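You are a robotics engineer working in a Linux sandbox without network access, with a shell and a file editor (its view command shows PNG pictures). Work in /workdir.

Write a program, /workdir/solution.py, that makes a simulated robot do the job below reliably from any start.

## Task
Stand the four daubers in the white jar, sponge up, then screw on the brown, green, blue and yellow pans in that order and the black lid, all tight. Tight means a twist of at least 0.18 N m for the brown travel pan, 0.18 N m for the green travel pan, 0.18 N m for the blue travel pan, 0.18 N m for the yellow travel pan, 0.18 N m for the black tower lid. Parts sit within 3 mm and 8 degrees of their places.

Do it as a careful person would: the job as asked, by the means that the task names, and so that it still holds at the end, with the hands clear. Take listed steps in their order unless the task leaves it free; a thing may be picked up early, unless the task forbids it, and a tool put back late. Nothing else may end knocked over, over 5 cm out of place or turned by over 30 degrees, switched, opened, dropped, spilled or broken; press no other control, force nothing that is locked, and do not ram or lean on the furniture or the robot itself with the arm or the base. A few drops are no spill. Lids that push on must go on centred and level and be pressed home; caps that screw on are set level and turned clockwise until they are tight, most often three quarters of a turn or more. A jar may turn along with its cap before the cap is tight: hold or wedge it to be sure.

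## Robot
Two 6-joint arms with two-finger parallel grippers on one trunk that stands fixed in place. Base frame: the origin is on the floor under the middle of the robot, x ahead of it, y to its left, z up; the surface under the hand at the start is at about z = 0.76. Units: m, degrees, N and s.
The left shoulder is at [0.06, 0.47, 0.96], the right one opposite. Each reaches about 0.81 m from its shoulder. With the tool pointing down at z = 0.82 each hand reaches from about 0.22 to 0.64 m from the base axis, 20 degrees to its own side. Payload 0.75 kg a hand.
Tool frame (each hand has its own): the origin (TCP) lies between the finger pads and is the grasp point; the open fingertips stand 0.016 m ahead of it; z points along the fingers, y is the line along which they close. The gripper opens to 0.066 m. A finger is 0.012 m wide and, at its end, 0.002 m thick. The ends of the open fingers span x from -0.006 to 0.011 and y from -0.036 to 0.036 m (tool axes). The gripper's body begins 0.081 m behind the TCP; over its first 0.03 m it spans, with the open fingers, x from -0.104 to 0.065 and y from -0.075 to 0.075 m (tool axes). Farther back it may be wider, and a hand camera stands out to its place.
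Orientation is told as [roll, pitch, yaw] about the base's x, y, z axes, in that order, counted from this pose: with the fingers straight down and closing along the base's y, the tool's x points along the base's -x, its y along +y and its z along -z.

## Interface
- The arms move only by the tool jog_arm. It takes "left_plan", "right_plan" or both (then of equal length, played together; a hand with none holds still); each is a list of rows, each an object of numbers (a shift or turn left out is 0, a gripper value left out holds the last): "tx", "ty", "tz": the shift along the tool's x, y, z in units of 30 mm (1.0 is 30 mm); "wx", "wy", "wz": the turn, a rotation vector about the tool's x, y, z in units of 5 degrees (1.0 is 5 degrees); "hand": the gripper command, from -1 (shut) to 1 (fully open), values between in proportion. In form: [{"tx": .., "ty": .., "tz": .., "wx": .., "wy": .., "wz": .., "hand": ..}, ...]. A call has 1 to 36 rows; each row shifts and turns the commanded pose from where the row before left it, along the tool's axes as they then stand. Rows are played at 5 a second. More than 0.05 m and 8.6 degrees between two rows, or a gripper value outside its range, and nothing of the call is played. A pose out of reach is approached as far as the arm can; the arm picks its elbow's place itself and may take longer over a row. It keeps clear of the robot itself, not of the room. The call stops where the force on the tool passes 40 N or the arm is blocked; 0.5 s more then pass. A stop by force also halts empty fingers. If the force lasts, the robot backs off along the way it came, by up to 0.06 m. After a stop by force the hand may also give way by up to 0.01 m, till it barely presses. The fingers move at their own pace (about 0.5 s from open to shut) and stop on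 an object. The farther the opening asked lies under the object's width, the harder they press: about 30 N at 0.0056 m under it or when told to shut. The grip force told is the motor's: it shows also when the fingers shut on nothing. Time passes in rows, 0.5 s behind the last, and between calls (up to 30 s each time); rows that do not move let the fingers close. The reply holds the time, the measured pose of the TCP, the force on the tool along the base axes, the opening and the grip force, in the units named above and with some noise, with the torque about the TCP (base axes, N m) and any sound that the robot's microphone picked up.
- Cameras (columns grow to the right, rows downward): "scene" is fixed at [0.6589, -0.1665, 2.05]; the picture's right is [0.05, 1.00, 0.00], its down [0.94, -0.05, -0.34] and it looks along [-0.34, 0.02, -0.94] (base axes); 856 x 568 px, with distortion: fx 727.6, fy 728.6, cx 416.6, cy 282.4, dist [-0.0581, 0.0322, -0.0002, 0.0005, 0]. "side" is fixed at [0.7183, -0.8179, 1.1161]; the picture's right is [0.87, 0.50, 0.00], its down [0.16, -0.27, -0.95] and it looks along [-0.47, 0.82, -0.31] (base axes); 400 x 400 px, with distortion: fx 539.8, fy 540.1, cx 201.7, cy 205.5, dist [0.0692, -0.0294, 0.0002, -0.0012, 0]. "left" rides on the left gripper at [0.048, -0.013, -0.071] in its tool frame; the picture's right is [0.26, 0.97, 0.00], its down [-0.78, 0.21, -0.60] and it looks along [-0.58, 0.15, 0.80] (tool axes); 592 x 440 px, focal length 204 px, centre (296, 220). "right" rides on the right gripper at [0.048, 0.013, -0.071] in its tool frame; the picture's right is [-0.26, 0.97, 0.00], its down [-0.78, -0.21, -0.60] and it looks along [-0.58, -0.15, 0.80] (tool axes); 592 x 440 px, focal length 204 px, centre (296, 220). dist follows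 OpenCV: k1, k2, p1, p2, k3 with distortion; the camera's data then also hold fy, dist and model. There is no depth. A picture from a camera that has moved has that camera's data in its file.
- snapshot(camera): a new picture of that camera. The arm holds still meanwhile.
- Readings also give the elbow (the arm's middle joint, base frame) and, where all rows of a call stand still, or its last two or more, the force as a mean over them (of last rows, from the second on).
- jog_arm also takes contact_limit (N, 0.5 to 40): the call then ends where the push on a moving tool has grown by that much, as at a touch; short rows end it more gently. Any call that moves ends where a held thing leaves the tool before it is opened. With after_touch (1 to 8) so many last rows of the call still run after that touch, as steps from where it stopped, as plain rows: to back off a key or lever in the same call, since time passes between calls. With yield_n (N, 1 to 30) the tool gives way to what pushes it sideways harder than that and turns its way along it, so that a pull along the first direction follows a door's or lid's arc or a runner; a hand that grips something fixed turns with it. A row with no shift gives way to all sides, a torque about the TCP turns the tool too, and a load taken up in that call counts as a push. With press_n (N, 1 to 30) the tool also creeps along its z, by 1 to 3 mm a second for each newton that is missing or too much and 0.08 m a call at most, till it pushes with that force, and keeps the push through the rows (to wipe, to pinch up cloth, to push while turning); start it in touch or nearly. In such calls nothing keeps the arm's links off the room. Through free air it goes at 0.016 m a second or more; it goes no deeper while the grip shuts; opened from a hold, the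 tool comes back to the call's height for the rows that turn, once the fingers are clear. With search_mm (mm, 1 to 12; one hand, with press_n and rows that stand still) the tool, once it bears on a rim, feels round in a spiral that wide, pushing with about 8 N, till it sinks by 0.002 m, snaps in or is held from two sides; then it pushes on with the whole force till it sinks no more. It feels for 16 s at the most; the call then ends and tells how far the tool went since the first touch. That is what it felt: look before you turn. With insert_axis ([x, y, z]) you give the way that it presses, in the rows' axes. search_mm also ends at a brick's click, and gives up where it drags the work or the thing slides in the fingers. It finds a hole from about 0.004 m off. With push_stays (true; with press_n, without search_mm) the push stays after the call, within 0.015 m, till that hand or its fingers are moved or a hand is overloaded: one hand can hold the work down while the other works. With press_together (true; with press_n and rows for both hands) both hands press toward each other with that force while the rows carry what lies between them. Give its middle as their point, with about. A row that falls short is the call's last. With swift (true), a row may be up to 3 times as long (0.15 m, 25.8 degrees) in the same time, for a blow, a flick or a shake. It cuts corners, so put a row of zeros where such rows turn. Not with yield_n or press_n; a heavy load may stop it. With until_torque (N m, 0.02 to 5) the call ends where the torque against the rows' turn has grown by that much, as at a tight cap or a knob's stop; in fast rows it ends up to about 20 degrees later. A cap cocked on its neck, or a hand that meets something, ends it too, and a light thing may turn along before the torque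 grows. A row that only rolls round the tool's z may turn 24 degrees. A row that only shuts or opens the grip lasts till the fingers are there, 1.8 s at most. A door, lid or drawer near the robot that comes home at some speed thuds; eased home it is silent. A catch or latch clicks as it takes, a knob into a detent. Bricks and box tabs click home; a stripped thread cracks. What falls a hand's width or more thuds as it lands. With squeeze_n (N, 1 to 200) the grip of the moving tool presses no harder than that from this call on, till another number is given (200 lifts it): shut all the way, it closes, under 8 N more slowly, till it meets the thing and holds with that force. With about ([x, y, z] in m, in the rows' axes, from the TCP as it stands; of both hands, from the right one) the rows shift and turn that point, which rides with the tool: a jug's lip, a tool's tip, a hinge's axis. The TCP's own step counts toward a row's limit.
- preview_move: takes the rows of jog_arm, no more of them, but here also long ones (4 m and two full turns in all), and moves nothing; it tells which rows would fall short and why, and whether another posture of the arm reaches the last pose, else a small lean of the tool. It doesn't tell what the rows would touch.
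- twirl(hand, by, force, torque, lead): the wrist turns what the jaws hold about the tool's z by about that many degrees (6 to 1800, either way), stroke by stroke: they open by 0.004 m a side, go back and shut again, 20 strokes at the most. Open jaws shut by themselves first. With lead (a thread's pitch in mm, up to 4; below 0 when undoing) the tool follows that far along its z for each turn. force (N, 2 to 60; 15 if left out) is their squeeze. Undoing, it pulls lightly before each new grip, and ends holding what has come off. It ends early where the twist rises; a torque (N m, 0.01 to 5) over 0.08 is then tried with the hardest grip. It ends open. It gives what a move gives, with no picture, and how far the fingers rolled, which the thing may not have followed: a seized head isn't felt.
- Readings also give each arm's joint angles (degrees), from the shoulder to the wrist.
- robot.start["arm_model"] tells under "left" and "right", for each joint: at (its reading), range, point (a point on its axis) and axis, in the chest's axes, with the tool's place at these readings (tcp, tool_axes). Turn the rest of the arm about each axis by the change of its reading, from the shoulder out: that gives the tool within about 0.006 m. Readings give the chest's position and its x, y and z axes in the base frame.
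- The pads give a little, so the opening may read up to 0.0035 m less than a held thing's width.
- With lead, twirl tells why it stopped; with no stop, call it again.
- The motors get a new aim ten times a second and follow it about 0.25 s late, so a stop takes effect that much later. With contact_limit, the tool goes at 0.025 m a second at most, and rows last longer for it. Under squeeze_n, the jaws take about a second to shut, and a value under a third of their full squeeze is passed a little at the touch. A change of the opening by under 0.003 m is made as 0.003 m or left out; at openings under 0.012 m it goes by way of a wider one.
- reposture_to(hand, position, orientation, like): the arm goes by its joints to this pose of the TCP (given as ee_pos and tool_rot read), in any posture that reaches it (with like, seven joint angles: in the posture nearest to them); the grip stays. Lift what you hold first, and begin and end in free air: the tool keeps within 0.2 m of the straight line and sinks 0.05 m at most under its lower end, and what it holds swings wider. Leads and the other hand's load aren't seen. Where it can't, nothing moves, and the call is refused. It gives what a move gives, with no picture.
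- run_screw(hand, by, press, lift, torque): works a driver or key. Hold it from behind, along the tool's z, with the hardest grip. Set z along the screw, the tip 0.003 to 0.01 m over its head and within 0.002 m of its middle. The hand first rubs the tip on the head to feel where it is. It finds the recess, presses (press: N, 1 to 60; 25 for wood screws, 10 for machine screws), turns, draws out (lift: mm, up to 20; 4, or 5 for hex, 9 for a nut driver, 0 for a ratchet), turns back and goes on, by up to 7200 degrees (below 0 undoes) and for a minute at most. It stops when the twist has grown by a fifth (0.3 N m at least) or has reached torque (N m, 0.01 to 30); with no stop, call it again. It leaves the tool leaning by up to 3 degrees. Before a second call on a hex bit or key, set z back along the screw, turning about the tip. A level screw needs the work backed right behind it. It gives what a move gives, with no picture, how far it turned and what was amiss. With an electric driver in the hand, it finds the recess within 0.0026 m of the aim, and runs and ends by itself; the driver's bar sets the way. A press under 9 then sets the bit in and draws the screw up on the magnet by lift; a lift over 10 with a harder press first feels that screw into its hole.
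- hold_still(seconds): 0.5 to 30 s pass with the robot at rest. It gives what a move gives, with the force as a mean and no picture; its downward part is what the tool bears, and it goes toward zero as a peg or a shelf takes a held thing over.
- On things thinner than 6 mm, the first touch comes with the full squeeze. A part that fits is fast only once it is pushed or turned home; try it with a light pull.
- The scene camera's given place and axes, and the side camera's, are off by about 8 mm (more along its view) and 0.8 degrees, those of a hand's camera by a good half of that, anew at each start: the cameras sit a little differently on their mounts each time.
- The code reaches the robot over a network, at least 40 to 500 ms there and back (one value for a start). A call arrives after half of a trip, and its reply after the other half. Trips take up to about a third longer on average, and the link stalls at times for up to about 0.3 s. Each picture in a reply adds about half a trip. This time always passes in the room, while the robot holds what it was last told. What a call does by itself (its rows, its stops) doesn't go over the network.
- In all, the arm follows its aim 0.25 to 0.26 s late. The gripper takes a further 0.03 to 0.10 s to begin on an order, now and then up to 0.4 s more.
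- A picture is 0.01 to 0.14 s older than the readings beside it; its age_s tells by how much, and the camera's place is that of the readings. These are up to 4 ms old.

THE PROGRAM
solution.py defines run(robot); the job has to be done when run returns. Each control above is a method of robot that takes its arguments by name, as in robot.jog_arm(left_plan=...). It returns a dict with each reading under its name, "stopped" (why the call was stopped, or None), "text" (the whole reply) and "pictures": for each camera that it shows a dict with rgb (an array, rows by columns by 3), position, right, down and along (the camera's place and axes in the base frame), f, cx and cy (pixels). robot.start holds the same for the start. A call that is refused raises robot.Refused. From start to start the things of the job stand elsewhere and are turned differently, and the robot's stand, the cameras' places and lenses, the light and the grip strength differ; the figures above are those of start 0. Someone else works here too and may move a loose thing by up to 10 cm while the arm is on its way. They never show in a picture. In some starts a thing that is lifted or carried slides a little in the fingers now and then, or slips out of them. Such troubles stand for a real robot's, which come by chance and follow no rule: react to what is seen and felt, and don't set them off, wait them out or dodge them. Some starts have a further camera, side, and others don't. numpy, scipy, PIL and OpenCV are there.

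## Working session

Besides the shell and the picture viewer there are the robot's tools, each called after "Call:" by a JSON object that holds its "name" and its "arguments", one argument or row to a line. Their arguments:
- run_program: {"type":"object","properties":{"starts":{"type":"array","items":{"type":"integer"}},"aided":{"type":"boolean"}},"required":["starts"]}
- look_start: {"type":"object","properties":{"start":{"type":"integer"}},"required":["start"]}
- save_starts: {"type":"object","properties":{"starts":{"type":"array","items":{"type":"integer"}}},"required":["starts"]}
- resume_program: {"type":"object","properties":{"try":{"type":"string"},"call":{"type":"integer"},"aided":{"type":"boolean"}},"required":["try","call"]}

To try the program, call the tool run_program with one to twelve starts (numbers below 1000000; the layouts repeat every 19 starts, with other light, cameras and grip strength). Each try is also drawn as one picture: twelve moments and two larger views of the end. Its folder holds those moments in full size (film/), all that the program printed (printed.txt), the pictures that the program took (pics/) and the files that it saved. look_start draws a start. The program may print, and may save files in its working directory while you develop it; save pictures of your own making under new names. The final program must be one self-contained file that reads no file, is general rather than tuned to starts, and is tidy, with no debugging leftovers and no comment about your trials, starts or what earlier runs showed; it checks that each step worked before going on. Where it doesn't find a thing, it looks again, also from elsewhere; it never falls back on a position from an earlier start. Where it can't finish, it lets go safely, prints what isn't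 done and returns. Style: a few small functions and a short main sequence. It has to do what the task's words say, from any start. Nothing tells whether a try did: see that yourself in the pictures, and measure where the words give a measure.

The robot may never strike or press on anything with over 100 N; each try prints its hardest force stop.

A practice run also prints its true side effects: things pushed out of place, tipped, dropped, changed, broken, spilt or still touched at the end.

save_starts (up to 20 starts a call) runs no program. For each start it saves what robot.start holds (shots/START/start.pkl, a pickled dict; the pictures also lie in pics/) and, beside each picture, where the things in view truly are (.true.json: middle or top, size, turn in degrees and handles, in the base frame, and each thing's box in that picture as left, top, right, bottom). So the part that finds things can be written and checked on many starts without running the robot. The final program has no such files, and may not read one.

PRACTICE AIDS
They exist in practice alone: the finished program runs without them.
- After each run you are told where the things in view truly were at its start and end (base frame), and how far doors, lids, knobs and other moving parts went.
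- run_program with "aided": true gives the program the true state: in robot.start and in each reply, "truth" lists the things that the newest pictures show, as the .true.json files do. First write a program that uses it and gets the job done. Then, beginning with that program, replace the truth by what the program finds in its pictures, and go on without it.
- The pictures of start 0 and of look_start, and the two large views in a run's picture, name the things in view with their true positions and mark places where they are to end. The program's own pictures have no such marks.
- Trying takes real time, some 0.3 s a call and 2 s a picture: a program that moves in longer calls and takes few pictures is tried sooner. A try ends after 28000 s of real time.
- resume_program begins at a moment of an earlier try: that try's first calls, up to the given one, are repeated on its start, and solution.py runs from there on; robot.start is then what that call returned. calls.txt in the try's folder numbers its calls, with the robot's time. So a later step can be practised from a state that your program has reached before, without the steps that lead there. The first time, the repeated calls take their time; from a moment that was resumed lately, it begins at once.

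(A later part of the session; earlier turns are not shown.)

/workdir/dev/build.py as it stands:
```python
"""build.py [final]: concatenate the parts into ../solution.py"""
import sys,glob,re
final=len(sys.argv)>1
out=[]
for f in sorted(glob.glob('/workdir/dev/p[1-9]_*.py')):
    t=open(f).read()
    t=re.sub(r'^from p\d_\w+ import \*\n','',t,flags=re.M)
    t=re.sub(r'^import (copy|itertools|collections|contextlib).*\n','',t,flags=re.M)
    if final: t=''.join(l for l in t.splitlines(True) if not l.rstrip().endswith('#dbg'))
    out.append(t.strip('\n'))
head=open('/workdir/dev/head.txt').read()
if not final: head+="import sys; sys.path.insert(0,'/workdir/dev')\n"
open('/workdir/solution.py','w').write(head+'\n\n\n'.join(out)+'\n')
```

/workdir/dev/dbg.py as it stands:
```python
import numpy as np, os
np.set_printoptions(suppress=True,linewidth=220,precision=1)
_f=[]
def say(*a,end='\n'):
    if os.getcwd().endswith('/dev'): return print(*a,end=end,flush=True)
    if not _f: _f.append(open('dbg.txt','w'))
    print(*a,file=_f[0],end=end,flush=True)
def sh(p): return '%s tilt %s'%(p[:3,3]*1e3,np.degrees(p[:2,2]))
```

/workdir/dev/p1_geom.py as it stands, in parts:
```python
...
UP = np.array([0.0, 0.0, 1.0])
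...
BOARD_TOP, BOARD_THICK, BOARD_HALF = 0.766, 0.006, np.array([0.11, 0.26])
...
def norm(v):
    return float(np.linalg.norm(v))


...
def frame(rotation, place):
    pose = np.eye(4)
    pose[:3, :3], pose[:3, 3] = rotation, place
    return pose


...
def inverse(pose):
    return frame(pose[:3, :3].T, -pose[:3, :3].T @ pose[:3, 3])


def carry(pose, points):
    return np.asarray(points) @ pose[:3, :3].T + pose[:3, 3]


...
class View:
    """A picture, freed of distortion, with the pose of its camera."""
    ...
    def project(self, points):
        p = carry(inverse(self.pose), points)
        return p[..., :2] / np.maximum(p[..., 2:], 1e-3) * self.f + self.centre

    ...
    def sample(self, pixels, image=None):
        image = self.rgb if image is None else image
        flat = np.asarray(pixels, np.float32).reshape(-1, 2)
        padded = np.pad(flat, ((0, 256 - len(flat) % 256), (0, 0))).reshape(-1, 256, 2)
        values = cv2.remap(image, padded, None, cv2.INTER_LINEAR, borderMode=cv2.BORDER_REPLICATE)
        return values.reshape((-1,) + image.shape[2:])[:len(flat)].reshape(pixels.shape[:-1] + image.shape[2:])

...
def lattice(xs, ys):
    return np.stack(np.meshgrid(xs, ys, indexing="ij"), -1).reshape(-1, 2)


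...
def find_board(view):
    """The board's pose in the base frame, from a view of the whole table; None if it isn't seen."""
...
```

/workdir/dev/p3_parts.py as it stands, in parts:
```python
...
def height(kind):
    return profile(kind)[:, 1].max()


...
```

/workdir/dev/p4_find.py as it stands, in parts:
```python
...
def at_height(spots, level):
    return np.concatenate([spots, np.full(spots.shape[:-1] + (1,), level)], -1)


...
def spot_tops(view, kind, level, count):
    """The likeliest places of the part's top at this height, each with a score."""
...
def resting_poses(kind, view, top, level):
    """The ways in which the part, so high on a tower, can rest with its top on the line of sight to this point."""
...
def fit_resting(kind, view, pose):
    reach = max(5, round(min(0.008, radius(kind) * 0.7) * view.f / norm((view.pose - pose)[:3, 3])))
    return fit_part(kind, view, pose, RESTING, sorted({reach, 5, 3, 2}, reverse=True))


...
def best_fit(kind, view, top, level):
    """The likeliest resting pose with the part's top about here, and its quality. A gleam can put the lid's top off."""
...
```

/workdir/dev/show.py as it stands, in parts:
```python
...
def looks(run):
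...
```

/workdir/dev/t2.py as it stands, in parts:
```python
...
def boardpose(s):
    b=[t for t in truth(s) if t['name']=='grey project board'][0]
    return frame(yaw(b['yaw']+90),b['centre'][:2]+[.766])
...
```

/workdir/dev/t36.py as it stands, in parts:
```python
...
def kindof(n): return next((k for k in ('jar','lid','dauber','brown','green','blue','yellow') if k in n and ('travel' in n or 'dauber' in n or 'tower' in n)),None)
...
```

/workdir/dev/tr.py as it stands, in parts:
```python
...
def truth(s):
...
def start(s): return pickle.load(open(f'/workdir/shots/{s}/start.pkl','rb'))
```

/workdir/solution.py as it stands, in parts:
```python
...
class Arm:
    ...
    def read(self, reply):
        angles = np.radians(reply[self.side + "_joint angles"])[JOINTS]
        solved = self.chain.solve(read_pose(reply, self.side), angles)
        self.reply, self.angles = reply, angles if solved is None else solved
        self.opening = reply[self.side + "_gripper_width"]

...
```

```bash
cd /workdir/dev; cat t51.py; cat t48.py; cat show.py; cat p1_geom.py
```

```text
import re,glob,numpy as np,sys,collections
R=[]
for f in sorted(sum([glob.glob('/workdir/runs/%s_start*/dbg.txt'%a) for a in sys.argv[1:]],[])):
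    L=open(f).read().split('\n')
    for i,l in enumerate(L):
        m=re.match(r'\s+SEAT (\w+) \[(.*?)\] \[(.*?)\] \[(.*?)\] az (\S+)',l)
        if not m: continue
        g=[x for x in L[i:i+6] if x.startswith('   gap')]
        if not g: continue
        az=np.radians(float(m[5])); rot=np.array([[np.cos(az),np.sin(az),0],[-np.sin(az),np.cos(az),0],[0,0,1]])
        a,b,c=[rot@np.array(m[k].split(),float) for k in (2,3,4)]
        R.append((m[1],float(g[0].split()[1])<3,a,b,c,f.split('/')[3]))
np.set_printoptions(precision=1,suppress=True)
for k in ('brown','green','blue','yellow','lid'):
    for ok in (1,0):
        S=[r for r in R if r[0]==k and r[1]==ok]
        if S: print(k,ok,len(S),*['%s±%s'%(np.mean([s[j] for s in S],0),np.std([s[j] for s in S],0)) for j in (2,3,4)])
if len(sys.argv)>1:
  for r in R:
    if r[0]=='brown': print(int(r[1]),*r[2:],end=' | ')
import sys; args=sys.argv[1:]; sys.argv=sys.argv[:1]
from show import *
import re
ims=[]
for a in args:
    run,kind,ns=a.split(':'); V=looks(run); D=open('/workdir/runs/%s/dbg.txt'%run).read()
    for n in map(int,ns.split(',')):
        v=V[n]; m=re.search(r'load %d \[(.*?)\] tilt \[(.*?)\]'%n,D); p=np.array(m[1].split(),float)/1e3; t=np.radians(np.array(m[2].split(),float))
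        z=np.r_[np.sin(t),0]; z[2]=-np.sqrt(1-z@z); R=turn(np.cross(-UP,z))@DOWNWARD
        pose=v.tool@frame(R,p); pts,_=outline(kind,v,pose); P=carry(pose,pts); P=P[v.shows(v.project(P))]
        for marks in ([],[P]):
            im=crop(v,carry(pose,UP*.01),.042,520,marks); im=np.clip(255*(im/255.)**.6,0,255).astype('u1'); cv2.putText(im,'%s %d'%(run,n),(3,14),0,.5,(255,255,0)); ims.append(im)
save('/tmp/a.png',montage(ims,min(2,len(ims))))
"""show.py run idx[:zoom] ... : pictures of a run by look number, flipped upright"""
import sys; from p7_job import *; from logrobot import readlog; from util import *
def looks(run):
    L=readlog('/workdir/runs/'+run); out={}; n=0
    for name,kw,r in L:
        if name=='snapshot':
            n+=1; v=View(r['pictures'][kw['camera']]); v.truth=r.get('truth'); v.cam=kw['camera']; out[n]=v
        if name=='note' and 'mount' in kw:
            a=Arm.__new__(Arm); a.side=kw['side']; a.mount=kw['mount']; a.opening=kw['opening']
            class X(Arm): pose=kw['tool']
            a.__class__=X; a.place_view(v); v.pose=kw['pose']; v.tool=kw['tool']; v.opening=kw['opening']; v.mount=kw['mount']
    return out
def crop(v,c,half,size=480,marks=()):
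    m=v.project(c); s=half*v.f/norm(v.pose[:3,3]-c); k=size/2/s
    M=np.array([[k,0,size/2-k*m[0]],[0,k,size/2-k*m[1]]])
    im=np.clip(cv2.warpAffine(v.rgb,M,(size,size),flags=cv2.INTER_CUBIC)*1.3,0,255).astype(np.uint8)
    for P in marks:
        for p in v.project(P)@M[:,:2].T+M[:,2]: cv2.circle(im,tuple(np.round(p).astype(int)),1,(255,0,0),-1)
    return im
if __name__=='__main__':
    V=looks(sys.argv[1]); ims=[]
    for a in sys.argv[2:]:
        n,*z=a.split(':'); v=V[int(n)]
        im=crop(v,carry(v.tool,[0,0,float(z[1]) if len(z)>1 else .03]),float(z[0])) if z else cv2.resize(np.clip(v.rgb*1.2,0,255).astype('u1'),(480,480))
        cv2.putText(im,a,(3,14),0,.5,(255,255,0)); ims.append(im)
    save('/tmp/a.png',montage(ims,min(3,len(ims))))
import cv2
import numpy as np
from scipy.optimize import least_squares
from scipy.spatial.transform import Rotation
from dbg import *  #dbg

# ---------------------------------------------------------------- geometry
# All places are kept in the board's frame: origin in the middle of its top face, axes near the base's.

UP = np.array([0.0, 0.0, 1.0])
DOWNWARD = np.diag([-1.0, 1.0, -1.0])
BOARD_TOP, BOARD_THICK, BOARD_HALF = 0.766, 0.006, np.array([0.11, 0.26])
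PITCH, GRID_FIRST, GRID_LAST = 0.02, np.array([-0.095, -0.25]), np.array([0.105, 0.25])


def turn(vector):
    return Rotation.from_rotvec(vector).as_matrix()


def turn_of(matrix):
    return Rotation.from_matrix(matrix).as_rotvec()


def yaw(degrees):
    return turn(UP * np.radians(degrees))


def norm(v):
    return float(np.linalg.norm(v))


def unit(v):
    return v / np.linalg.norm(v, axis=-1, keepdims=True)


def frame(rotation, place):
    pose = np.eye(4)
    pose[:3, :3], pose[:3, 3] = rotation, place
    return pose


def upright(place):
    return frame(np.eye(3), place)


def inverse(pose):
    return frame(pose[:3, :3].T, -pose[:3, :3].T @ pose[:3, 3])


def carry(pose, points):
    return np.asarray(points) @ pose[:3, :3].T + pose[:3, 3]


def nudged(pose, change):
    """The pose turned about its own origin by change[:3] and shifted by change[3:]."""
    return frame(turn(change[:3]) @ pose[:3, :3], pose[:3, 3] + change[3:])


def gauss_newton(residual, start, steps=3, delta=1e-5):
    x = np.array(start, float)
    for _ in range(steps):
        r = residual(x)
        jacobian = np.stack([(residual(x + delta * e) - r) / delta for e in np.eye(len(x))], 1)
        x -= np.linalg.lstsq(jacobian, r, rcond=None)[0]
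    return x, jacobian


class View:
    """A picture, freed of distortion, with the pose of its camera."""

    def __init__(self, picture):
        self.f, self.centre = picture["f"], np.array([picture["cx"], picture["cy"]]) - 0.5
        rgb = np.asarray(picture["rgb"])
        if picture.get("dist") is not None:
            lens = np.array([[self.f, 0, self.centre[0]], [0, picture["fy"], self.centre[1]], [0, 0, 1]])
            plain = lens.copy()
            plain[1, 1] = self.f
            maps = cv2.initUndistortRectifyMap(lens, np.array(picture["dist"], float), None, plain,
                                               rgb.shape[1::-1], cv2.CV_32F)
            rgb = cv2.remap(rgb, *maps, cv2.INTER_CUBIC, borderMode=cv2.BORDER_REPLICATE)
        self.rgb = rgb.astype(np.float32)
        axes = np.stack([picture[k] for k in ("right", "down", "along")], 1)
        self.told = frame(Rotation.from_matrix(axes).as_matrix(), picture["position"])
        self.pose = self.told
        self.free = np.ones(rgb.shape[:2], bool)

    def project(self, points):
        p = carry(inverse(self.pose), points)
        return p[..., :2] / np.maximum(p[..., 2:], 1e-3) * self.f + self.centre

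    def rays(self, pixels):
        p = (np.asarray(pixels, float) - self.centre) / self.f
        return np.concatenate([p, np.ones_like(p[..., :1])], -1)

    def on_plane(self, pixels, height):
        rays = self.rays(pixels) @ self.pose[:3, :3].T
        return self.pose[:3, 3] + rays * (height - self.pose[2, 3]) / np.minimum(rays[..., 2:], -1e-6)

    def sample(self, pixels, image=None):
        image = self.rgb if image is None else image
        flat = np.asarray(pixels, np.float32).reshape(-1, 2)
        padded = np.pad(flat, ((0, 256 - len(flat) % 256), (0, 0))).reshape(-1, 256, 2)
        values = cv2.remap(image, padded, None, cv2.INTER_LINEAR, borderMode=cv2.BORDER_REPLICATE)
        return values.reshape((-1,) + image.shape[2:])[:len(flat)].reshape(pixels.shape[:-1] + image.shape[2:])

    def shows(self, pixels):
        """Whether these pixels are in the picture and not behind a finger."""
        p = np.round(pixels).astype(int)
        rows, columns = self.free.shape
        inside = (p[..., 0] > 2) & (p[..., 0] < columns - 3) & (p[..., 1] > 2) & (p[..., 1] < rows - 3)
        return inside & self.free[np.clip(p[..., 1], 0, rows - 1), np.clip(p[..., 0], 0, columns - 1)]


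# ---------------------------------------------------------------- the board's grid tells where a camera is

def ridge_points(view):
    """Pixels on thin bright lines, and the direction of the line at each."""
    grey = np.log(cv2.GaussianBlur(view.rgb.mean(2), (0, 0), 1.2) + 12)
    gx, gy, xx, xy, yy = (cv2.Sobel(grey, cv2.CV_32F, i, j) / (8 if i + j == 1 else 4)
                          for i, j in ((1, 0), (0, 1), (2, 0), (1, 1), (0, 2)))
    gap = np.hypot((xx - yy) / 2, xy)
    bend = (xx + yy) / 2 - gap
    angle = 0.5 * np.arctan2(2 * xy, xx - yy)
    nx, ny = -np.sin(angle), np.cos(angle)
    shift = -(gx * nx + gy * ny) / np.minimum(bend, -1e-6)
    keep = (bend < -0.005) & (gap > -0.25 * bend) & (np.abs(shift) < 0.55) & view.free
    rows, columns = np.nonzero(keep)
    normal = np.stack([nx[keep], ny[keep]], 1)
    pixels = np.stack([columns, rows], 1) + normal * shift[keep][:, None]
    one, other = view.sample(pixels[None] + np.array([3, -3])[:, None, None] * normal, grey)
    even = np.abs(one - other) < 1.2 * (grey[keep] - (one + other) / 2)
    even &= view.shows(pixels) & (grey[keep] > np.log(45))
    return pixels[even], (normal[:, ::-1] * [1, -1])[even]


def line_misses(view, pose, rays, family, lines):
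    """Distance in pixels from each ray to its grid line (family 0: x is constant, 1: y is)."""
    normals = np.zeros_like(rays)
    normals[np.arange(len(rays)), family] = pose[2, 3]
    normals[:, 2] = lines - pose[:3, 3][family]
    normals = normals @ pose[:3, :3]
    return view.f * (normals * rays).sum(1) / np.hypot(normals[:, 0], normals[:, 1])


def square_up(view, pixels, along, rough):
    """Each point's family of lines, or -1. A rough pose is first turned till the lines run along the axes."""
    rays, start, change = view.rays(pixels), view.pose, np.zeros(3)

    def skews(x):
        axes = (turn(x) @ start[:3, :3])[[1, 0]]
        towards = unit(axes[:, None, :2] - rays[:, :2] * axes[:, None, 2:])
        return towards[..., 0] * along[:, 1] - towards[..., 1] * along[:, 0]

    for width in (0.15, 0.1, 0.07, 0.05) if rough else ():
        off = np.abs(skews(change))
        family, index = off.argmin(0), np.arange(len(pixels))
        weight = 1 / (1 + (off.min(0) / width) ** 2) / np.sqrt(len(pixels))
        change, _ = gauss_newton(lambda x: np.r_[weight * skews(x)[family, index], 0.02 * x], change, 2)
    view.pose = nudged(start, np.r_[change, 0, 0, 0])
    off = np.abs(skews(change))
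    return np.where(off.min(0) < 0.2, off.argmin(0), -1)


def match_pitch(view, pixels, family):
    """Raise or lower and shift the view's pose till the lines fall on the grid."""
    spots = view.on_plane(pixels, 0)[:, :2]
    values, middle = spots[np.arange(len(spots)), family], np.median(spots, 0)
    weight = np.exp(-((spots - middle) ** 2).sum(1) / (2 * 0.08 ** 2))
    height = view.pose[2, 3]
    scales = 1 + np.linspace(-1, 1, 81) * min(0.3, 0.03 / height)
    waves = weight * np.exp(2j * np.pi / PITCH * scales[:, None] * (values - middle[family]))
    sums = np.stack([waves[:, family == k].sum(1) for k in (0, 1)], 1)
    best = np.argmax(np.abs(sums).sum(1))
    place = view.pose[:3, 3]
    scaled = middle + scales[best] * (place[:2] - middle)
    scaled += GRID_FIRST - middle - np.angle(sums[best]) * PITCH / (2 * np.pi)
    scaled -= np.round((scaled - place[:2]) / PITCH) * PITCH
    view.pose = frame(view.pose[:3, :3], np.r_[scaled, height * scales[best]])


def fit_lines(view, pixels, family):
    """Fit the pose to the nearest grid lines; gives the points that lie on one and the pose's spread."""
    rays, index = view.rays(pixels), np.arange(len(pixels))
    for width, radius in ((2.5, 0.06), (2.0, 0.09), (1.5, 0.14), (1.0, 0.3), (0.7, 1.0), (0.6, 1.0)):
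        spots = view.on_plane(pixels, 0)[:, :2]
        first, start = GRID_FIRST[family], view.pose
        lines = first + np.round((spots[index, family] - first) / PITCH) * PITCH
        miss = line_misses(view, start, rays, family, lines)
        weight = np.exp(-((spots - np.median(spots, 0)) ** 2).sum(1) / (2 * radius ** 2)) / (1 + (miss / width) ** 2)
        change, jacobian = gauss_newton(lambda x: np.r_[
            weight * line_misses(view, nudged(start, x), rays, family, lines), x * [30, 30, 30, 200, 200, 200]],
            np.zeros(6), 2)
        view.pose = nudged(start, change)
    return np.abs(miss) < 0.7, np.sqrt(np.diag(np.linalg.inv(jacobian.T @ jacobian)))


def fit_grid(view, margin):
    """Correct view.pose by the grid, up to whole squares; tells whether enough of the grid was seen."""
    start = view.pose
    pixels, along = ridge_points(view)
    spots = view.on_plane(pixels, 0)
    square = view.f * PITCH * start[2, 3] / ((spots - start[:3, 3]) ** 2).sum(1)
    keep = (np.abs(spots[:, :2]) < BOARD_HALF + margin).all(1) & (square > 6)
    pixels, along = pixels[keep], along[keep]
    for rough in ((False, True) if margin < 0.01 else (True,)):
        view.pose = start
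        if len(pixels) < 150:
            break
        family = square_up(view, pixels, along, rough)
        if min((family == 0).sum(), (family == 1).sum()) < 50:
            continue
        if rough:
            match_pitch(view, pixels[family >= 0], family[family >= 0])
        on_line, spread = fit_lines(view, pixels[family >= 0], family[family >= 0])
        drift = np.median(view.on_plane(pixels, 0) - spots[keep], 0)[:2]
        view.pose[:2, 3] -= np.round(drift / PITCH) * PITCH
        counts = np.bincount(family[family >= 0][on_line], minlength=2)
        view.stats = (rough, counts, on_line.mean(), np.degrees(spread[:3].max()), 1000 * spread[3:].max())  #dbg
        if on_line.mean() > 0.5 and counts.min() > 40 and spread[:3].max() < 0.008 and spread[3:].max() < 0.004:
            return True
    view.pose = start
    return False


def board_outline():
    """Points along the board's edge and the outward direction at each."""
    places, normals = [], []
    for axis, count in ((0, 40), (1, 24)):
        for sign in (-1, 1):
            spots = np.zeros((count, 3))
            spots[:, axis] = sign * BOARD_HALF[axis]
            spots[:, 1 - axis] = np.linspace(-0.97, 0.97, count) * BOARD_HALF[1 - axis]
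            places.append(spots)
            normals.append(np.tile(np.eye(3)[axis] * sign, (count, 1)))
    return np.vstack(places), np.vstack(normals)


def outline_score(view, shifts, degrees=0.0):
    """How much brighter it is inside the board's outline than outside, for each shift of that outline."""
    places, normals = np.array(board_outline()) @ yaw(degrees).T
    places = places + np.c_[shifts, np.zeros(len(shifts))][:, None]
    inner, outer = (view.project(places + sign * 0.0045 * normals) for sign in (-1, 1))
    image = np.log(cv2.GaussianBlur(view.rgb[..., 0], (0, 0), 1.0) + 10)
    rise = np.clip(view.sample(inner, image) - view.sample(outer, image), -0.2, 0.5)
    return (rise * (view.shows(inner) & view.shows(outer))).mean(1)


def lattice(xs, ys):
    return np.stack(np.meshgrid(xs, ys, indexing="ij"), -1).reshape(-1, 2)


def fit_board(view):
    """Correct a rough view.pose by the grid and by the board's outline; tells whether that worked."""
    if not fit_grid(view, 0.03):
        return False
    shifts = lattice(np.arange(-3, 4), np.arange(-3, 4)) * PITCH
    scores = outline_score(view, shifts)
    view.pose[:2, 3] -= shifts[scores.argmax()]
    best, second = np.sort(scores)[:-3:-1]
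    view.margin = (best, second)  #dbg
    return best - second > 0.015 and fit_grid(view, 0.005)


def find_board(view):
    """The board's pose in the base frame, from a view of the whole table; None if it isn't seen."""
    view.pose = nudged(view.told, np.r_[0, 0, 0, 0, 0, -BOARD_TOP])
    shifts = lattice(np.arange(0.2, 0.6, 0.006), np.arange(-0.35, 0.35, 0.006))
    scores = {degrees: outline_score(view, shifts, degrees) for degrees in np.arange(-14, 15, 2)}
    degrees = max(scores, key=lambda d: scores[d].max())
    board = frame(yaw(degrees), np.r_[shifts[scores[degrees].argmax()], BOARD_TOP])
    view.pose = inverse(board) @ view.told
    view.margin = scores[degrees].max()  #dbg
    if scores[degrees].max() < 0.12:
        return None
    fit_outline(view)
    return board


def find_edges(view, image, pixels, normals, reach, falls=0.0):
    """The steepest rise of the image near each pixel along its normal, and how steep. A fall counts by that share."""
    offsets = np.arange(-reach - 1.5, reach + 1.6, 0.5)
    rise = 2 * np.gradient(view.sample(pixels[:, None] + offsets[:, None] * normals[:, None], image), axis=1)
    slope = np.maximum(np.maximum(rise, -falls * rise), 1e-3)
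    peak = offsets[(slope * np.exp(-(offsets / (1.2 * reach)) ** 2) * (np.abs(offsets) <= reach)).argmax(1)]
    weight = slope ** 3 * (np.abs(offsets - peak[:, None]) <= 1.5)
    return pixels + (weight @ offsets / weight.sum(1))[:, None] * normals, slope[offsets == peak[:, None]]


def fit_outline(view):
    """Correct a far camera's pose by the board's edges."""
    (places, outward), start, change = board_outline(), view.pose, np.zeros(6)
    image = cv2.GaussianBlur(view.rgb[..., 0], (0, 0), 1.2)
    normals = unit(view.project(places - 0.001 * outward) - view.project(places))

    def seen(x):
        view.pose = nudged(start, x)
        return view.project(places)

    for reach in (14, 10, 6, 3):
        found, slope = find_edges(view, image, seen(change), normals, reach)
        for width in (reach / 2, reach / 4, reach / 8):
            weight = np.minimum(1, slope / 5) / np.sqrt(1 + (((seen(change) - found) * normals).sum(1) / width) ** 2)
            change, _ = gauss_newton(lambda x: np.r_[weight * ((seen(x) - found) * normals).sum(1), x / 0.01], change, 1)
    seen(change)
```

```bash
cd /workdir/dev; cat p2_arm.py p3_parts.py
```

```text
from p1_geom import *
import copy, itertools

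# ---------------------------------------------------------------- the arms

JOINTS = [0, 1, 3, 4, 5, 6]
LIMITS = np.radians([[-165, -95, 22, -165, 14, -171], [165, 66, 165, 165, 120, 171]])
FRICTION = np.radians([0.23, 0.65, 0.42, 0.09, 0.07, 0.2])
TIP = np.array([0, 0, 0.02])
MOUNTS = {"left": frame(turn([-0.5437, -0.4185, 1.2641]), [0.04829, -0.01288, -0.07107]),
          "right": frame(turn([-0.4483, -0.5821, 1.7592]), [0.04805, 0.0129, -0.07119])}
FINGER = np.array([[13.2, 11.8, -8], [8.8, 0, 16], [-1.6, 0, 16], [-16.1, 3.9, -25]]) / 1000


class Chain:
    """Forward and inverse kinematics of one arm, in the base frame."""

    def __init__(self, model, chest):
        self.at = np.radians(model["at"])[JOINTS]
        self.points = np.array(model["point"])[JOINTS] + chest
        self.axes = unit(np.array(model["axis"])[JOINTS])
        axes = Rotation.from_matrix(np.array(model["tool_axes"]).T).as_matrix()
        self.tool = frame(axes, np.array(model["tcp"]) + chest)
        upper, fore, self.hand = np.linalg.norm(np.diff([*self.points[[1, 2, 4]], self.tool[:3, 3]], axis=0), axis=1)
        self.reach = upper + fore

    def forward(self, angles):
        """The tool's pose, and how it turns and shifts with each joint."""
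        pose, axes, points = np.eye(4), [], []
        turns = turn(self.axes * (angles - self.at)[:, None])
        for axis, point, rotation in zip(self.axes, self.points, turns):
            axes.append(pose[:3, :3] @ axis)
            points.append(carry(pose, point))
            pose = pose @ frame(rotation, point - rotation @ point)
        pose = pose @ self.tool
        return pose, np.c_[axes, np.cross(axes, pose[:3, 3] - np.array(points))].T

    def solve(self, goal, angles):
        """Joint angles near the given ones for this tool pose, or None."""
        for _ in range(40):
            pose, jacobian = self.forward(angles)
            miss = np.r_[turn_of(goal[:3, :3] @ pose[:3, :3].T), goal[:3, 3] - pose[:3, 3]]
            if norm(miss) < 1e-6:
                return angles
            step = np.linalg.solve(jacobian.T @ jacobian + 1e-6 * np.eye(6), jacobian.T @ miss)
            angles = angles + step * min(1, 0.4 / np.abs(step).max())
        return None


def read_pose(reply, side):
    rotation = Rotation.from_euler("xyz", reply[side + "_tool_rot"], degrees=True).as_matrix()
    return frame(rotation @ DOWNWARD, reply[side + "_ee_pos"])


def rows_between(a, b):
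    """The row from one pose to the next; halved where it would be too long."""
    step = inverse(a) @ b
    values = np.r_[step[:3, 3] / 0.03, np.degrees(turn_of(step[:3, :3])) / 5]
    if max(norm(values[:3]), norm(values[3:])) > 1.65:
        middle = nudged(a, change_between(a, b) / 2)
        return rows_between(a, middle) + rows_between(middle, b)
    return [dict(zip(("tx", "ty", "tz", "wx", "wy", "wz"), values.tolist()))]


def change_between(a, b):
    return np.r_[turn_of(b[:3, :3] @ a[:3, :3].T), b[:3, 3] - a[:3, 3]]


def eased(rows):
    """Shares of a way that takes so many rows at full pace, starting and ending gently."""
    count = int(np.ceil(rows)) + 2
    pace = np.minimum(1, np.minimum((np.arange(count) + 1) / 2, (count - np.arange(count)) ** 2 / 9))
    return np.cumsum(pace) / pace.sum()


def finger_outlines(side, opening):
    """The edges of both fingers as the hand's camera sees them, in the tool's frame."""
    sign = 1 if side == "right" else -1
    return [(FINGER + [0, opening / 2, 0]) * [1, s * sign, 1] for s in (1, -1)]


def fit_mount(views, side, opening):
    """The camera's pose in the tool's frame, from the open fingers' edges in a few pictures; or None."""
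    view = copy.copy(views[0])
    grey = cv2.GaussianBlur(np.max([v.rgb.mean(2) for v in views], 0), (0, 0), 0.9)
    edges = [(a + (b - a) * share, (b - a) * np.sign(a[1])) for outline in finger_outlines(side, opening)
             for a, b in zip(outline, outline[1:]) for share in np.linspace(0.15, 0.85, 12)]
    points, along = np.array(edges).transpose(1, 0, 2)
    view.pose = mount = MOUNTS[side]
    normals = unit(view.project(points + along * 1e-3) - view.project(points))[:, ::-1] * [-1, 1]
    shifts = np.array(list(itertools.product(np.arange(-0.016, 0.0161, 0.001), repeat=3)))
    pixels, image = view.project(points - shifts[:, None]), np.log(cv2.GaussianBlur(grey, (0, 0), 1.2) + 8)
    steps = view.sample(pixels + 3 * normals, image) - view.sample(pixels - 3 * normals, image)
    change = np.r_[0, 0, 0, shifts[np.clip(steps, -0.3, 0.6).mean(1).argmax()]]

    def seen(x):
        view.pose = nudged(mount, x)
        return view.project(points)

    for reach in (5, 3.5, 3):
        offsets = np.linspace(-reach, reach, 33)
        values = view.sample(seen(change)[:, None] + offsets[:, None] * normals[:, None], grey)
        slope = np.maximum(np.gradient(values, axis=1), 1e-3) ** 3
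        found = seen(change) + (slope @ offsets / slope.sum(1))[:, None] * normals
        clear = values[:, -1] > 1.5 * values[:, 0] + 8
        fit = least_squares(lambda x: np.r_[((seen(x) - found) * normals).sum(1) * clear / 0.6,
                                            x / np.repeat([0.005, 0.005], 3)], change, loss="soft_l1", x_scale=0.001)
        change = fit.x
    good = clear & (np.abs(fit.fun[:-6]) < 1)
    return nudged(mount, change) if good.reshape(6, -1).mean(1).min() > 0.4 else None


class Trouble(Exception):
    """A step did not work out."""


class Arm:
    """One arm, steered in the board's frame. Each look at the grid improves its calibration."""

    def __init__(self, robot, side):
        self.robot, self.side, self.sign = robot, side, 1 if side == "left" else -1
        self.chain = Chain(robot.start["arm_model"][side], np.array(robot.start["chest position"]))
        self.base, self.mount = upright(-UP * BOARD_TOP), MOUNTS[side]
        self.errors, self.looks, self.rest = np.zeros(12), [], np.zeros(6)
        self.slack, self.landings = np.zeros(6), 0
        self.load, self.release, self.failed_grips = None, 0.066, []
        self.read(robot.start)

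    def read(self, reply):
        angles = np.radians(reply[self.side + "_joint angles"])[JOINTS]
        solved = self.chain.solve(read_pose(reply, self.side), angles)
        self.reply, self.angles = reply, angles if solved is None else solved
        self.opening = reply[self.side + "_gripper_width"]

    def model(self, angles, errors):
        """The tool's true pose for these joint readings."""
        return nudged(np.eye(4), errors[6:]) @ self.base @ self.chain.forward(angles + errors[:6])[0]

    @property
    def pose(self):
        return nudged(self.model(self.angles, self.errors), self.rest)

    def solve(self, goal, near):
        """The joint readings at which the tool truly has this pose, or None."""
        placed = nudged(np.eye(4), self.errors[6:]) @ self.base
        angles = self.chain.solve(inverse(placed) @ nudged(goal, -self.rest), near + self.errors[:6])
        return None if angles is None else angles - self.errors[:6]

    @property
    def shoulder(self):
        return carry(self.base, self.chain.points[1])

    def spare_reach(self, goal):
        return self.chain.reach - norm(carry(goal, -UP * self.chain.hand) - self.shoulder)

    def posture(self, goal):
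        """Joint readings for this pose with the wrist bent downward and each joint well in its range, or None."""
        if self.spare_reach(goal) < 0:
            return None
        way = goal[:3, 3] - self.shoulder
        angles = self.solve(goal, np.r_[-self.sign * np.arctan2(way[1], way[0]), np.radians([20, 70, 0, 70, 0])])
        if angles is None:
            return None
        if angles[4] < 0:
            angles = angles * [1, 1, 1, 1, -1, 1] + [0, 0, 0, np.pi, 0, np.pi]
        angles = (angles + np.pi) % (2 * np.pi) - np.pi
        return angles if ((angles > LIMITS[0]) & (angles < LIMITS[1])).all() else None

    def route(self, goal, stride=0.035, swing=7.0):
        """Joint readings along the straight way to the goal."""
        start = self.pose
        bend = norm(change_between(start, goal)[:3])
        end = self.solve(goal, self.angles) if bend < 0.1 else self.posture(goal)
        if end is None:
            raise Trouble("a pose is out of reach")
        shift, sweep = goal[:3, 3] - start[:3, 3], np.abs(end - self.angles)[3:].max()
        way = [self.angles]
        for share in eased(max(norm(shift) / stride, np.degrees(max(bend, sweep)) / swing)):
            angles = self.angles + share * (end - self.angles)
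            rotation = turn(self.rest[:3]) @ self.model(angles, self.errors)[:3, :3]
            way.append(self.solve(frame(rotation, start[:3, 3] + share * shift), angles))
            if way[-1] is None:
                raise Trouble("a way is out of reach")
        return way

    def jog(self, rows, **options):
        for i in range(0, len(rows), 36):
            try:
                self.read(self.robot.jog_arm(**{self.side + "_plan": rows[i:i + 36]}, **options))
            except self.robot.Refused as refusal:
                raise Trouble(str(refusal))
            if self.reply["stopped"] or "press_n" in options:
                self.slack, self.landings = np.zeros(6), 0
            if self.reply["stopped"]:
                raise Trouble(self.reply["stopped"])

    def follow(self, way):
        """Lead the joints along this way. Each aim runs ahead by the joint's friction, and is eased at the end.

        Where the arm lands is partly chance, so the sag is taken as a running mean of the last landings.
        """
        aims, lead = [way[0] + self.slack], self.slack
        for a, b in zip(way, way[1:]):
            moving = (np.abs(b - a) > 2e-4) | (np.abs(way[-1] - a) > 5e-4) & (np.sign(b - a) == np.sign(way[-1] - a))
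            lead = np.where(moving, np.sign(b - a) * FRICTION, lead)
            aims.append(b + lead)
        poses = [self.chain.forward(aim)[0] for aim in aims + [aims[-1], aims[-1], way[-1]]]
        self.jog([row for a, b in zip(poses, poses[1:]) for row in rows_between(a, b)])
        self.landings = 1 if np.abs(way[-1] - way[0])[:5].max() > 0.2 else min(self.landings + 1, 2.5)
        self.slack = (way[-1] - self.angles) * (1 - 1 / self.landings)

    def miss(self, goal):
        """The way, in the tool's axes, from the fingertips to where the goal has them."""
        return carry(inverse(self.pose) @ goal, TIP) - TIP

    def trim(self, miss):
        """Shift the fingertips sideways by the wrist alone, which sticks less than the large joints."""
        pose, jacobian = self.chain.forward(self.angles)
        shifts = pose[:3, :3].T @ (jacobian[3:] + np.cross(jacobian[:3].T, pose[:3, :3] @ TIP).T)
        step = np.linalg.solve(shifts[:2, 3:5], miss[:2])
        self.follow([self.angles, self.angles + np.r_[0, 0, 0, np.clip(step, -0.02, 0.02), 0]])

    def move(self, goal, within=0.012, stride=0.035):
        """Go straight to the goal, and correct till the fingertips are that near (along the tool, or 1.6 mm)."""
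        trace = []  #dbg
        self.follow(self.route(goal, stride))
        for attempt in range(8):
            miss, bend = self.miss(goal), norm(change_between(self.pose, goal)[:3])
            trace.append(np.round(miss * 1000, 1))  #dbg
            deep_enough = abs(miss[2]) < max(within, 0.0016) and bend < max(0.03, 5 * within)
            if deep_enough and norm(miss[:2]) < within:
                break
            if deep_enough and norm(miss[:2]) < 0.003:
                self.trim(miss)
            elif attempt > 1 and norm(miss) > max(within, 0.01):
                raise Trouble("the %s arm is held up" % self.side)
            else:
                self.follow(self.route(goal, stride))
        if within < 0.003 and len(trace) > 3: say("   move", within * 1000, *trace, "%.1f" % np.degrees(bend))  #dbg

    def grip(self, opening, **options):
        self.jog([{"hand": float(np.clip(opening / 0.033 - 1, -1, 1))}, {}, {}], **options)

    def snapshot(self):
        before = read_pose(self.reply, self.side)  #dbg
        self.read(self.robot.hold_still(seconds=0.5))
        if norm((read_pose(self.reply, self.side) - before)[:3, 3]) > 0.0005: say("   crept", (read_pose(self.reply, self.side) - before)[:3, 3] * 1000)  #dbg
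        view = View(self.robot.snapshot(camera=self.side)["pictures"][self.side])
        self.place_view(view)
        return view

    def place_view(self, view):
        """Give the view its expected pose, and mask the fingers in it."""
        hidden, view.pose = np.zeros(view.free.shape, np.uint8), self.mount
        for outline in finger_outlines(self.side, self.opening):
            outer, tip, heel, inner = view.project(outline)
            corners = [tip + 12 * (outer - tip), tip, heel, heel + 5 * (inner - heel)]
            corners.append([corners[0][0], corners[3][1]])
            cv2.fillPoly(hidden, [np.round(corners).astype(np.int32)], 1)
        view.free, view.pose = cv2.dilate(hidden, np.ones((7, 7))) == 0, self.pose @ self.mount

    def look(self):
        """A picture with its camera's pose corrected by the grid, where that is in view."""
        view = self.snapshot()
        expected = view.pose
        if fit_grid(view, 0.005) and norm((view.pose - expected)[:3, 3]) < 0.008:
            self.learn(view)
        else:
            view.pose = expected
            say("   (no grid)")  #dbg
        self.robot.note(pose=view.pose, tool=self.pose, mount=self.mount, opening=self.opening, side=self.side)  #dbg
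        if norm((view.pose - expected)[:3, 3]) > 0.0015: say("   look", self.robot.pics, (view.pose - expected)[:3, 3] * 1000)  #dbg
        return view

    def learn(self, view):
        seen = view.pose @ inverse(self.mount)
        self.looks = [(angles, pose) for angles, pose in self.looks if norm(angles - self.angles) > 0.06][-24:]
        self.looks.append((self.angles, seen))
        scale = np.repeat([0.002, 0.0005], 3)
        doubt = np.r_[[0.01] * 3, [0.05] * 3, 0.005, 0.005, 0.02, [0.02] * 3]

        def misses(x):
            return np.array([change_between(self.model(angles, x), pose) / scale for angles, pose in self.looks])

        weight = 1 / np.sqrt(1 + (misses(self.errors) ** 2).mean(1, keepdims=True) / 9 * (len(self.looks) > 4))
        self.errors, _ = gauss_newton(lambda x: np.r_[(weight * misses(x)).ravel(), x / doubt], self.errors, 2)
        self.rest = change_between(self.model(self.angles, self.errors), seen)
from p2_arm import *
import collections

# ---------------------------------------------------------------- the parts
# Each is a turned shape with its foot at the origin: corners of its profile (radius and height in mm), and for
# each face between two corners how strongly it stands out from the board in the part's own tone.

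PAN = [(0, 0, 0), (26.5, 0, 0), (27.1, 2.3, 1), (27.1, 12.4, 0), (27, 13.5, 0), (24.2, 13.5, 0), (24.2, 18.55, 0),
       (22.05, 18.55, 1), (0, 18.55, 0)]
SPONGE = [(7.25, 18.9, 1), (7.25, 24.2, 1), (4.6, 28, 1), (0, 28, 0)]
PROFILES = {
    "jar": [(0, 0, 1), (27.05, 1.2, 1), (27.05, 28.7, 1), (24.2, 28.7, 1), (24.2, 34, 1), (22.2, 34, 0.6),
            (22.2, 4.8, -1), (0, 4.8, 0)],
    "lid": [(0, 0, -1), (26.9, 0.1, -1), (26.9, 12.3, -1), (25.6, 13.7, -1), (0, 13.7, 0)],
    "dauber": [(0, 0, -1), (7, 0.5, -1), (7, 18.9, 1)] + SPONGE,
    "sponge": [(0, 0, 0), (7, 0.5, 0), (7, 18.9, 1)] + SPONGE,
    "brown": PAN, "green": PAN, "blue": PAN, "yellow": PAN}
TONES = {"jar": [1, 0, 0], "lid": [0.2, 0.6, 0.2], "dauber": [0, 1, 0], "brown": [1, -0.5, -0.5],
         "green": [-0.4, 1, -0.6], "blue": [-0.8, 0, 0.8], "yellow": [0.5, 0.5, -1], "sponge": [1, 1, -2]}

# How far a fit may turn (about x, y, z) and shift a part from the pose that it starts with.
RESTING = np.array([0.005, 0.005, 0.1, 0.02, 0.02, 0.0002])
SLID = np.array([0.005, 0.005, 0.005, 0.003, 0.003, 0.002])
HELD = np.array([0.03, 0.03, 0.03, 0.003, 0.003, 0.0007])
FREE = np.array([0.1, 0.1, 0.1, 0.02, 0.02, 0.005])


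def profile(kind):
    return np.array(PROFILES[kind], float) * [0.001, 0.001, 1]


def height(kind):
    return profile(kind)[:, 1].max()


def radius(kind):
    return profile(kind)[:, 0].max()


class Part(collections.namedtuple("Part", "kind pose level")):
    """A loose part, or the tower by its top part, whose foot is then level above the jar's."""

    @property
    def foot(self):
        return carry(self.pose, -UP * self.level)

    @property
    def top(self):
        return carry(self.pose, UP * height(self.kind))

    @property
    def tilt(self):
        return np.degrees(np.arccos(min(self.pose[2, 2], 1)))

    def at(self, pose):
        return self._replace(pose=pose)


def first_face(kind, eye, rays):
    """Distance along each ray (in the part's frame) to the first face it meets, and that face's level; else 0."""
    corners = profile(kind)
    (r0, z0, level), (r1, z1, _) = corners[:-1].T, corners[1:].T
    z1 = np.where(z1 == z0, z1 + 1e-6, z1)
    slope, rays = (r1 - r0) / (z1 - z0), rays[..., None, :]
    start, rate = r0 + slope * (eye[2] - z0), slope * rays[..., 2]
    a, b = (rays[..., :2] ** 2).sum(-1) - rate ** 2, rays[..., :2] @ eye[:2] - start * rate
    square = b ** 2 - a * (eye[:2] @ eye[:2] - start ** 2)
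    hits = (-b + np.array([1, -1]).reshape((2,) + (1,) * b.ndim) * np.sqrt(np.maximum(square, 0))) / a
    share = (eye[2] + hits * rays[..., 2] - z0) / (z1 - z0)
    hits = np.where((square > 0) & (share >= 0) & (share <= 1), hits, np.inf).min(0)
    return hits.min(-1), np.where(np.isfinite(hits.min(-1)), level[hits.argmin(-1)], 0)


def outline(kind, view, pose):
    """Points of the part (in its frame) that show as an edge, and there the way in the picture to the higher tone."""
    corners, eye = profile(kind), carry(inverse(pose), view.pose[:3, 3])
    angles = np.linspace(0, 2 * np.pi, 72 if radius(kind) > 0.01 else 28, endpoint=False)
    around = np.stack([np.cos(angles), np.sin(angles), 0 * angles], 1)
    points = [r * around + z * UP for r, z, _ in corners[1:-1]]
    along = [np.cross(UP, around)] * len(points)
    for (r0, z0, _), (r1, z1, _) in zip(corners, corners[1:]):
        if r0 == r1 and z1 - z0 > 0.004 and norm(eye[:2]) > r0:
            heights = np.arange(z0 + 0.001, z1, 0.002)[:, None]
            for angle in np.arctan2(eye[1], eye[0]) + np.array([1, -1]) * np.arccos(r0 / norm(eye[:2])):
                points.append(r0 * np.array([np.cos(angle), np.sin(angle), 0]) + heights * UP)
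                along.append(UP + 0 * heights)
    points, along = np.vstack(points), np.vstack(along)
    pixels = view.project(carry(pose, points))
    normals = unit(view.project(carry(pose, points + along * 1e-4)) - pixels)[:, ::-1] * [1, -1]
    rays = view.rays(pixels + np.array([0.1, -0.1, 1.5, -1.5])[:, None, None] * normals)
    _, levels = first_face(kind, eye, rays @ (pose[:3, :3].T @ view.pose[:3, :3]).T)
    step, wide = levels[0] - levels[1], levels[2] - levels[3]
    distance, _ = first_face(kind, eye, points - eye)
    keep = (np.abs(step) > 0.3) & (step * wide > 0) & (distance > 0.995)
    return points[keep], (normals * np.sign(step)[:, None])[keep]


def tone(view, kind):
    """The picture in the part's own tone. A sponge is often shaded, so it goes by its pale hue alone."""
    rgb = view.rgb
    if kind == "sponge":
        rgb = 100 * np.log(cv2.GaussianBlur(rgb, (0, 0), 0.7).clip(0) + 25)
        rgb[np.ptp(rgb, axis=2) > 55] = 0
    return cv2.GaussianBlur(rgb @ np.float32(TONES[kind]), (0, 0), 0.7)


def fit_part(kind, view, pose, doubt, reaches=(6, 4, 2.5, 2)):
    """Fit the part's tilt and place to its edges. Gives the pose and the share of its edges that were found."""
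    image, change = tone(view, kind), np.zeros(6)
    for reach in reaches:
        points, normals = outline(kind, view, nudged(pose, change))
        pixels = view.project(carry(nudged(pose, change), points))
        shown = view.shows(pixels)
        if shown.sum() < 12:
            return pose, 0.0
        points, normals = points[shown], normals[shown]
        found, slope = find_edges(view, image, pixels[shown], normals, reach, 0.6 if kind == "lid" else 0)

        def misses(x):
            return ((view.project(carry(nudged(pose, x), points)) - found) * normals).sum(1)

        clear = np.minimum(1, slope / 3)
        for width in (reach / 2, reach / 4):
            weight = clear / np.sqrt(1 + (misses(change) / width) ** 2)
            change, _ = gauss_newton(lambda x: np.r_[weight * misses(x), x / doubt], change, 1)
    close = max(0.8, 0.0007 * view.f / norm((view.pose - pose)[:3, 3]))
    return nudged(pose, change), float(np.mean(clear * (np.abs(misses(change)) < close)))


def divider_angle(view, jar, level=0.0256):
    """The turn, in degrees about the jar's axis, of the bright cross that divides it, and how clearly it shows."""
    angles = np.radians(np.arange(0, 360, 1.0))
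    spokes = np.stack([np.cos(angles), np.sin(angles), 0 * angles], 1)[:, None]
    points = spokes * np.linspace(0.005, 0.019, 12)[:, None] + level * UP
    beside = np.cross(UP, spokes) * 0.0022
    on, one, other = view.sample(view.project(carry(jar, [points, points + beside, points - beside])), tone(view, "jar"))
    ridge = np.clip(np.log((on + 10) / (np.maximum(one, other) + 10)), -0.2, 0.5).reshape(4, 90, -1).mean((0, 2))
    return float(ridge.argmax()), float(ridge.max())
```

```bash
cd /workdir/dev; cat > t54.py <<'E'
import sys; args=sys.argv[1:]; sys.argv=sys.argv[:1]
from show import *; from t36 import kindof; import t2,re,pickle
def ratio(view,lid):
    spots = lattice(*[np.arange(-0.024, 0.024, 0.001)] * 2)
    out = np.hypot(*spots.T)
    grey = view.sample(view.project(carry(lid, at_height(spots, height("lid"))))).mean(1)
    return np.percentile(grey[out < 0.016], 92) / np.percentile(grey[(out > 0.02) & (out < 0.024)], 85)
def check(v,B,tag):
    T=[(carry(inverse(B),t['centre']),t['foot_top_z'][0]-BOARD_TOP) for t in v.truth or [] if kindof(t['name'])=='lid']
    if not T or T[0][1]>.003: return
    c=T[0][0]
    for score,top in spot_tops(v,'lid',height('lid'),8):
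        f0=max((fit_resting('lid',v,p) for p in resting_poses('lid',v,top,0)),key=lambda f:f[1],default=(None,0))
        f1=best_fit('lid',v,top,0)
        if f1[0] is None: continue
        d=[1e3*norm((carry(f[0],UP*.007)-c)[:2]) if f[0] is not None else 999 for f in (f0,f1)]
        r=ratio(v,f1[0])
        if min(d)<25 or (score*f1[1]>.1 and f1[1]>.35 and r>1.2):
            print(tag,'T' if min(d)<25 else 'F','score %.2f q0 %.2f d0 %.0f q1 %.2f d1 %.0f let %.2f'%(score,f0[1],d[0],f1[1],d[1],r))
for a in args:
    if a=='starts':
        for s in list(range(19))+list(range(100,120)):
            st=pickle.load(open(f'/workdir/shots/{s}/start.pkl','rb')); v=View(st['pictures']['scene']); find_board(v)
            from tr import truth
            v.truth=truth(s); check(v,t2.boardpose(s),'start %d'%s)
        continue
    V=looks(a); B=t2.boardpose(int(re.search(r'start(\d+)',a)[1])%19); pose=None; k=0
    for n,v in V.items():
        b=[t for t in v.truth or [] if 'project board' in t['name']]
        if b and n==1: B=frame(B[:3,:3],np.r_[b[0]['centre'][:2],BOARD_TOP])
        if v.cam=='scene':
            if pose is None: find_board(v); pose=v.pose
            v.pose=pose; k+=1
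            if k%5==2: check(v,B,'%s %d scene'%(a,n))
E
(python t54.py starts > /tmp/l1.txt &  python t54.py $(cd ../runs; ls -d 042_start*) > /tmp/l2.txt; wait); cat /tmp/l1.txt /tmp/l2.txt
```

```text
start 0 T score 0.67 q0 0.87 d0 1 q1 0.88 d1 1 let 2.66
start 1 T score 0.76 q0 1.00 d0 1 q1 1.00 d1 1 let 2.60
start 2 T score 0.53 q0 1.00 d0 1 q1 1.00 d1 1 let 2.23
start 2 F score 0.37 q0 0.34 d0 245 q1 0.38 d1 232 let 2.02
start 3 T score 0.72 q0 1.00 d0 1 q1 1.00 d1 1 let 2.57
start 3 F score 0.32 q0 0.36 d0 232 q1 0.51 d1 229 let 1.30
start 4 T score 0.62 q0 0.81 d0 3 q1 0.81 d1 2 let 2.53
start 5 T score 0.65 q0 0.94 d0 1 q1 0.96 d1 1 let 2.48
start 6 T score 0.69 q0 0.72 d0 3 q1 0.76 d1 3 let 2.68
start 7 T score 0.69 q0 0.75 d0 2 q1 0.79 d1 2 let 2.70
start 8 T score 0.73 q0 1.00 d0 1 q1 1.00 d1 1 let 2.74
start 9 T score 0.27 q0 0.63 d0 1 q1 0.77 d1 1 let 1.88
start 10 T score 0.75 q0 1.00 d0 2 q1 1.00 d1 2 let 2.67
start 11 T score 0.69 q0 1.00 d0 1 q1 1.00 d1 1 let 2.72
start 12 T score 0.60 q0 0.74 d0 1 q1 0.76 d1 1 let 2.63
start 13 T score 0.53 q0 0.92 d0 1 q1 0.92 d1 1 let 2.85
start 14 T score 0.63 q0 0.73 d0 1 q1 0.78 d1 1 let 2.60
start 15 T score 0.61 q0 0.70 d0 1 q1 0.72 d1 1 let 2.60
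start 16 T score 0.32 q0 1.00 d0 1 q1 1.00 d1 1 let 1.66
start 17 T score 0.64 q0 0.95 d0 3 q1 0.95 d1 3 let 2.47
start 18 T score 0.39 q0 1.00 d0 1 q1 1.00 d1 1 let 1.90
start 100 T score 0.48 q0 0.78 d0 1 q1 0.81 d1 1 let 2.15
start 101 T score 0.54 q0 0.75 d0 1 q1 0.76 d1 2 let 2.52
start 102 T score 0.74 q0 0.82 d0 2 q1 0.82 d1 2 let 2.83
start 103 T score 0.38 q0 0.83 d0 2 q1 0.86 d1 2 let 2.24
start 104 T score 0.46 q0 0.72 d0 1 q1 0.72 d1 1 let 2.56
start 105 F score 0.54 q0 0.66 d0 27 q1 0.66 d1 27 let 2.52
start 106 T score 0.60 q0 1.00 d0 2 q1 1.00 d1 2 let 2.18
start 107 T score 0.37 q0 0.52 d0 3 q1 0.69 d1 1 let 2.93
start 108 T score 0.59 q0 0.80 d0 1 q1 0.82 d1 1 let 2.78
start 108 F score 0.31 q0 0.36 d0 283 q1 0.53 d1 291 let 1.48
start 109 T score 0.67 q0 0.72 d0 9 q1 0.81 d1 9 let 2.64
start 110 T score 0.51 q0 0.80 d0 1 q1 0.87 d1 2 let 2.40
start 111 T score 0.22 q0 0.32 d0 3 q1 0.44 d1 1 let 0.60
start 112 T score 0.60 q0 0.90 d0 3 q1 0.90 d1 3 let 2.09
start 113 T score 0.64 q0 1.00 d0 1 q1 1.00 d1 1 let 2.79
start 114 T score 0.65 q0 0.82 d0 1 q1 0.83 d1 1 let 2.90
start 116 T score 0.31 q0 0.80 d0 1 q1 0.82 d1 0 let 2.01
start 117 T score 0.55 q0 0.94 d0 2 q1 0.94 d1 2 let 2.56
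start 118 T score 0.33 q0 0.43 d0 11 q1 0.65 d1 3 let 2.15
start 118 F score 0.30 q0 0.17 d0 640 q1 0.39 d1 652 let 1.21
start 119 T score 0.60 q0 0.92 d0 2 q1 0.93 d1 2 let 2.35
042_start13 8 scene T score 0.53 q0 0.90 d0 1 q1 0.90 d1 1 let 2.86
042_start13 32 scene T score 0.56 q0 0.91 d0 1 q1 0.91 d1 1 let 2.83
042_start13 105 scene T score 0.53 q0 0.88 d0 1 q1 0.88 d1 1 let 2.83
042_start31 8 scene T score 0.35 q0 0.83 d0 1 q1 0.86 d1 1 let 2.82
042_start31 44 scene T score 0.34 q0 0.89 d0 1 q1 0.89 d1 1 let 2.72
042_start40 8 scene T score 0.49 q0 1.00 d0 1 q1 1.00 d1 1 let 2.11
042_start40 38 scene T score 0.49 q0 1.00 d0 1 q1 1.00 d1 1 let 2.09
042_start47 8 scene T score 0.35 q0 0.67 d0 1 q1 0.72 d1 1 let 1.94
042_start47 34 scene T score 0.35 q0 0.71 d0 1 q1 0.71 d1 1 let 1.96
042_start47 77 scene T score 0.38 q0 0.71 d0 1 q1 0.78 d1 1 let 1.93
042_start48 8 scene T score 0.73 q0 1.00 d0 1 q1 1.00 d1 1 let 2.39
042_start48 31 scene T score 0.74 q0 1.00 d0 1 q1 1.00 d1 1 let 2.34
042_start48 95 scene T score 0.74 q0 1.00 d0 0 q1 1.00 d1 0 let 2.37
042_start49 8 scene T score 0.51 q0 1.00 d0 1 q1 1.00 d1 1 let 2.15
042_start49 39 scene T score 0.52 q0 0.99 d0 1 q1 1.00 d1 1 let 2.15
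042_start49 102 scene T score 0.51 q0 1.00 d0 1 q1 1.00 d1 1 let 2.22
042_start52 8 scene T score 0.60 q0 0.69 d0 0 q1 0.78 d1 1 let 2.46
042_start52 8 scene F score 0.27 q0 0.20 d0 366 q1 0.39 d1 376 let 1.37
042_start52 45 scene T score 0.62 q0 0.69 d0 1 q1 0.73 d1 1 let 2.45
042_start52 45 scene F score 0.29 q0 0.21 d0 364 q1 0.40 d1 374 let 1.39
042_start52 103 scene T score 0.58 q0 0.71 d0 1 q1 0.75 d1 1 let 2.39
042_start53 8 scene T score 0.27 q0 0.47 d0 15 q1 0.51 d1 15 let 1.56
042_start53 33 scene T score 0.27 q0 0.45 d0 15 q1 0.52 d1 15 let 1.53
042_start53 97 scene T score 0.26 q0 0.53 d0 15 q1 0.53 d1 15 let 1.50
```

```bash
cd /workdir/dev; python build.py; python -c "import ast;ast.parse(open('/workdir/solution.py').read())"; cat st.sh; df -h /workdir | tail -1; du -sh /workdir/runs
```

```text
for r in /workdir/runs/$1_start*; do echo -n "${r##*/}: "; grep -E "SEAT|gap|TROUBLE|search|bad grip|DONE" $r/dbg.txt | awk '/search/{printf " s"} /bad grip/{printf " b"} /SEAT/{printf " %s",substr($2,1,2)} /gap/{printf ":%s",$2} /TROUBLE/{printf " T"} /DONE/{printf " done"}'; echo; done
/dev/vda        252G  9.9G   72G  13% /
8.0G	/workdir/runs
```

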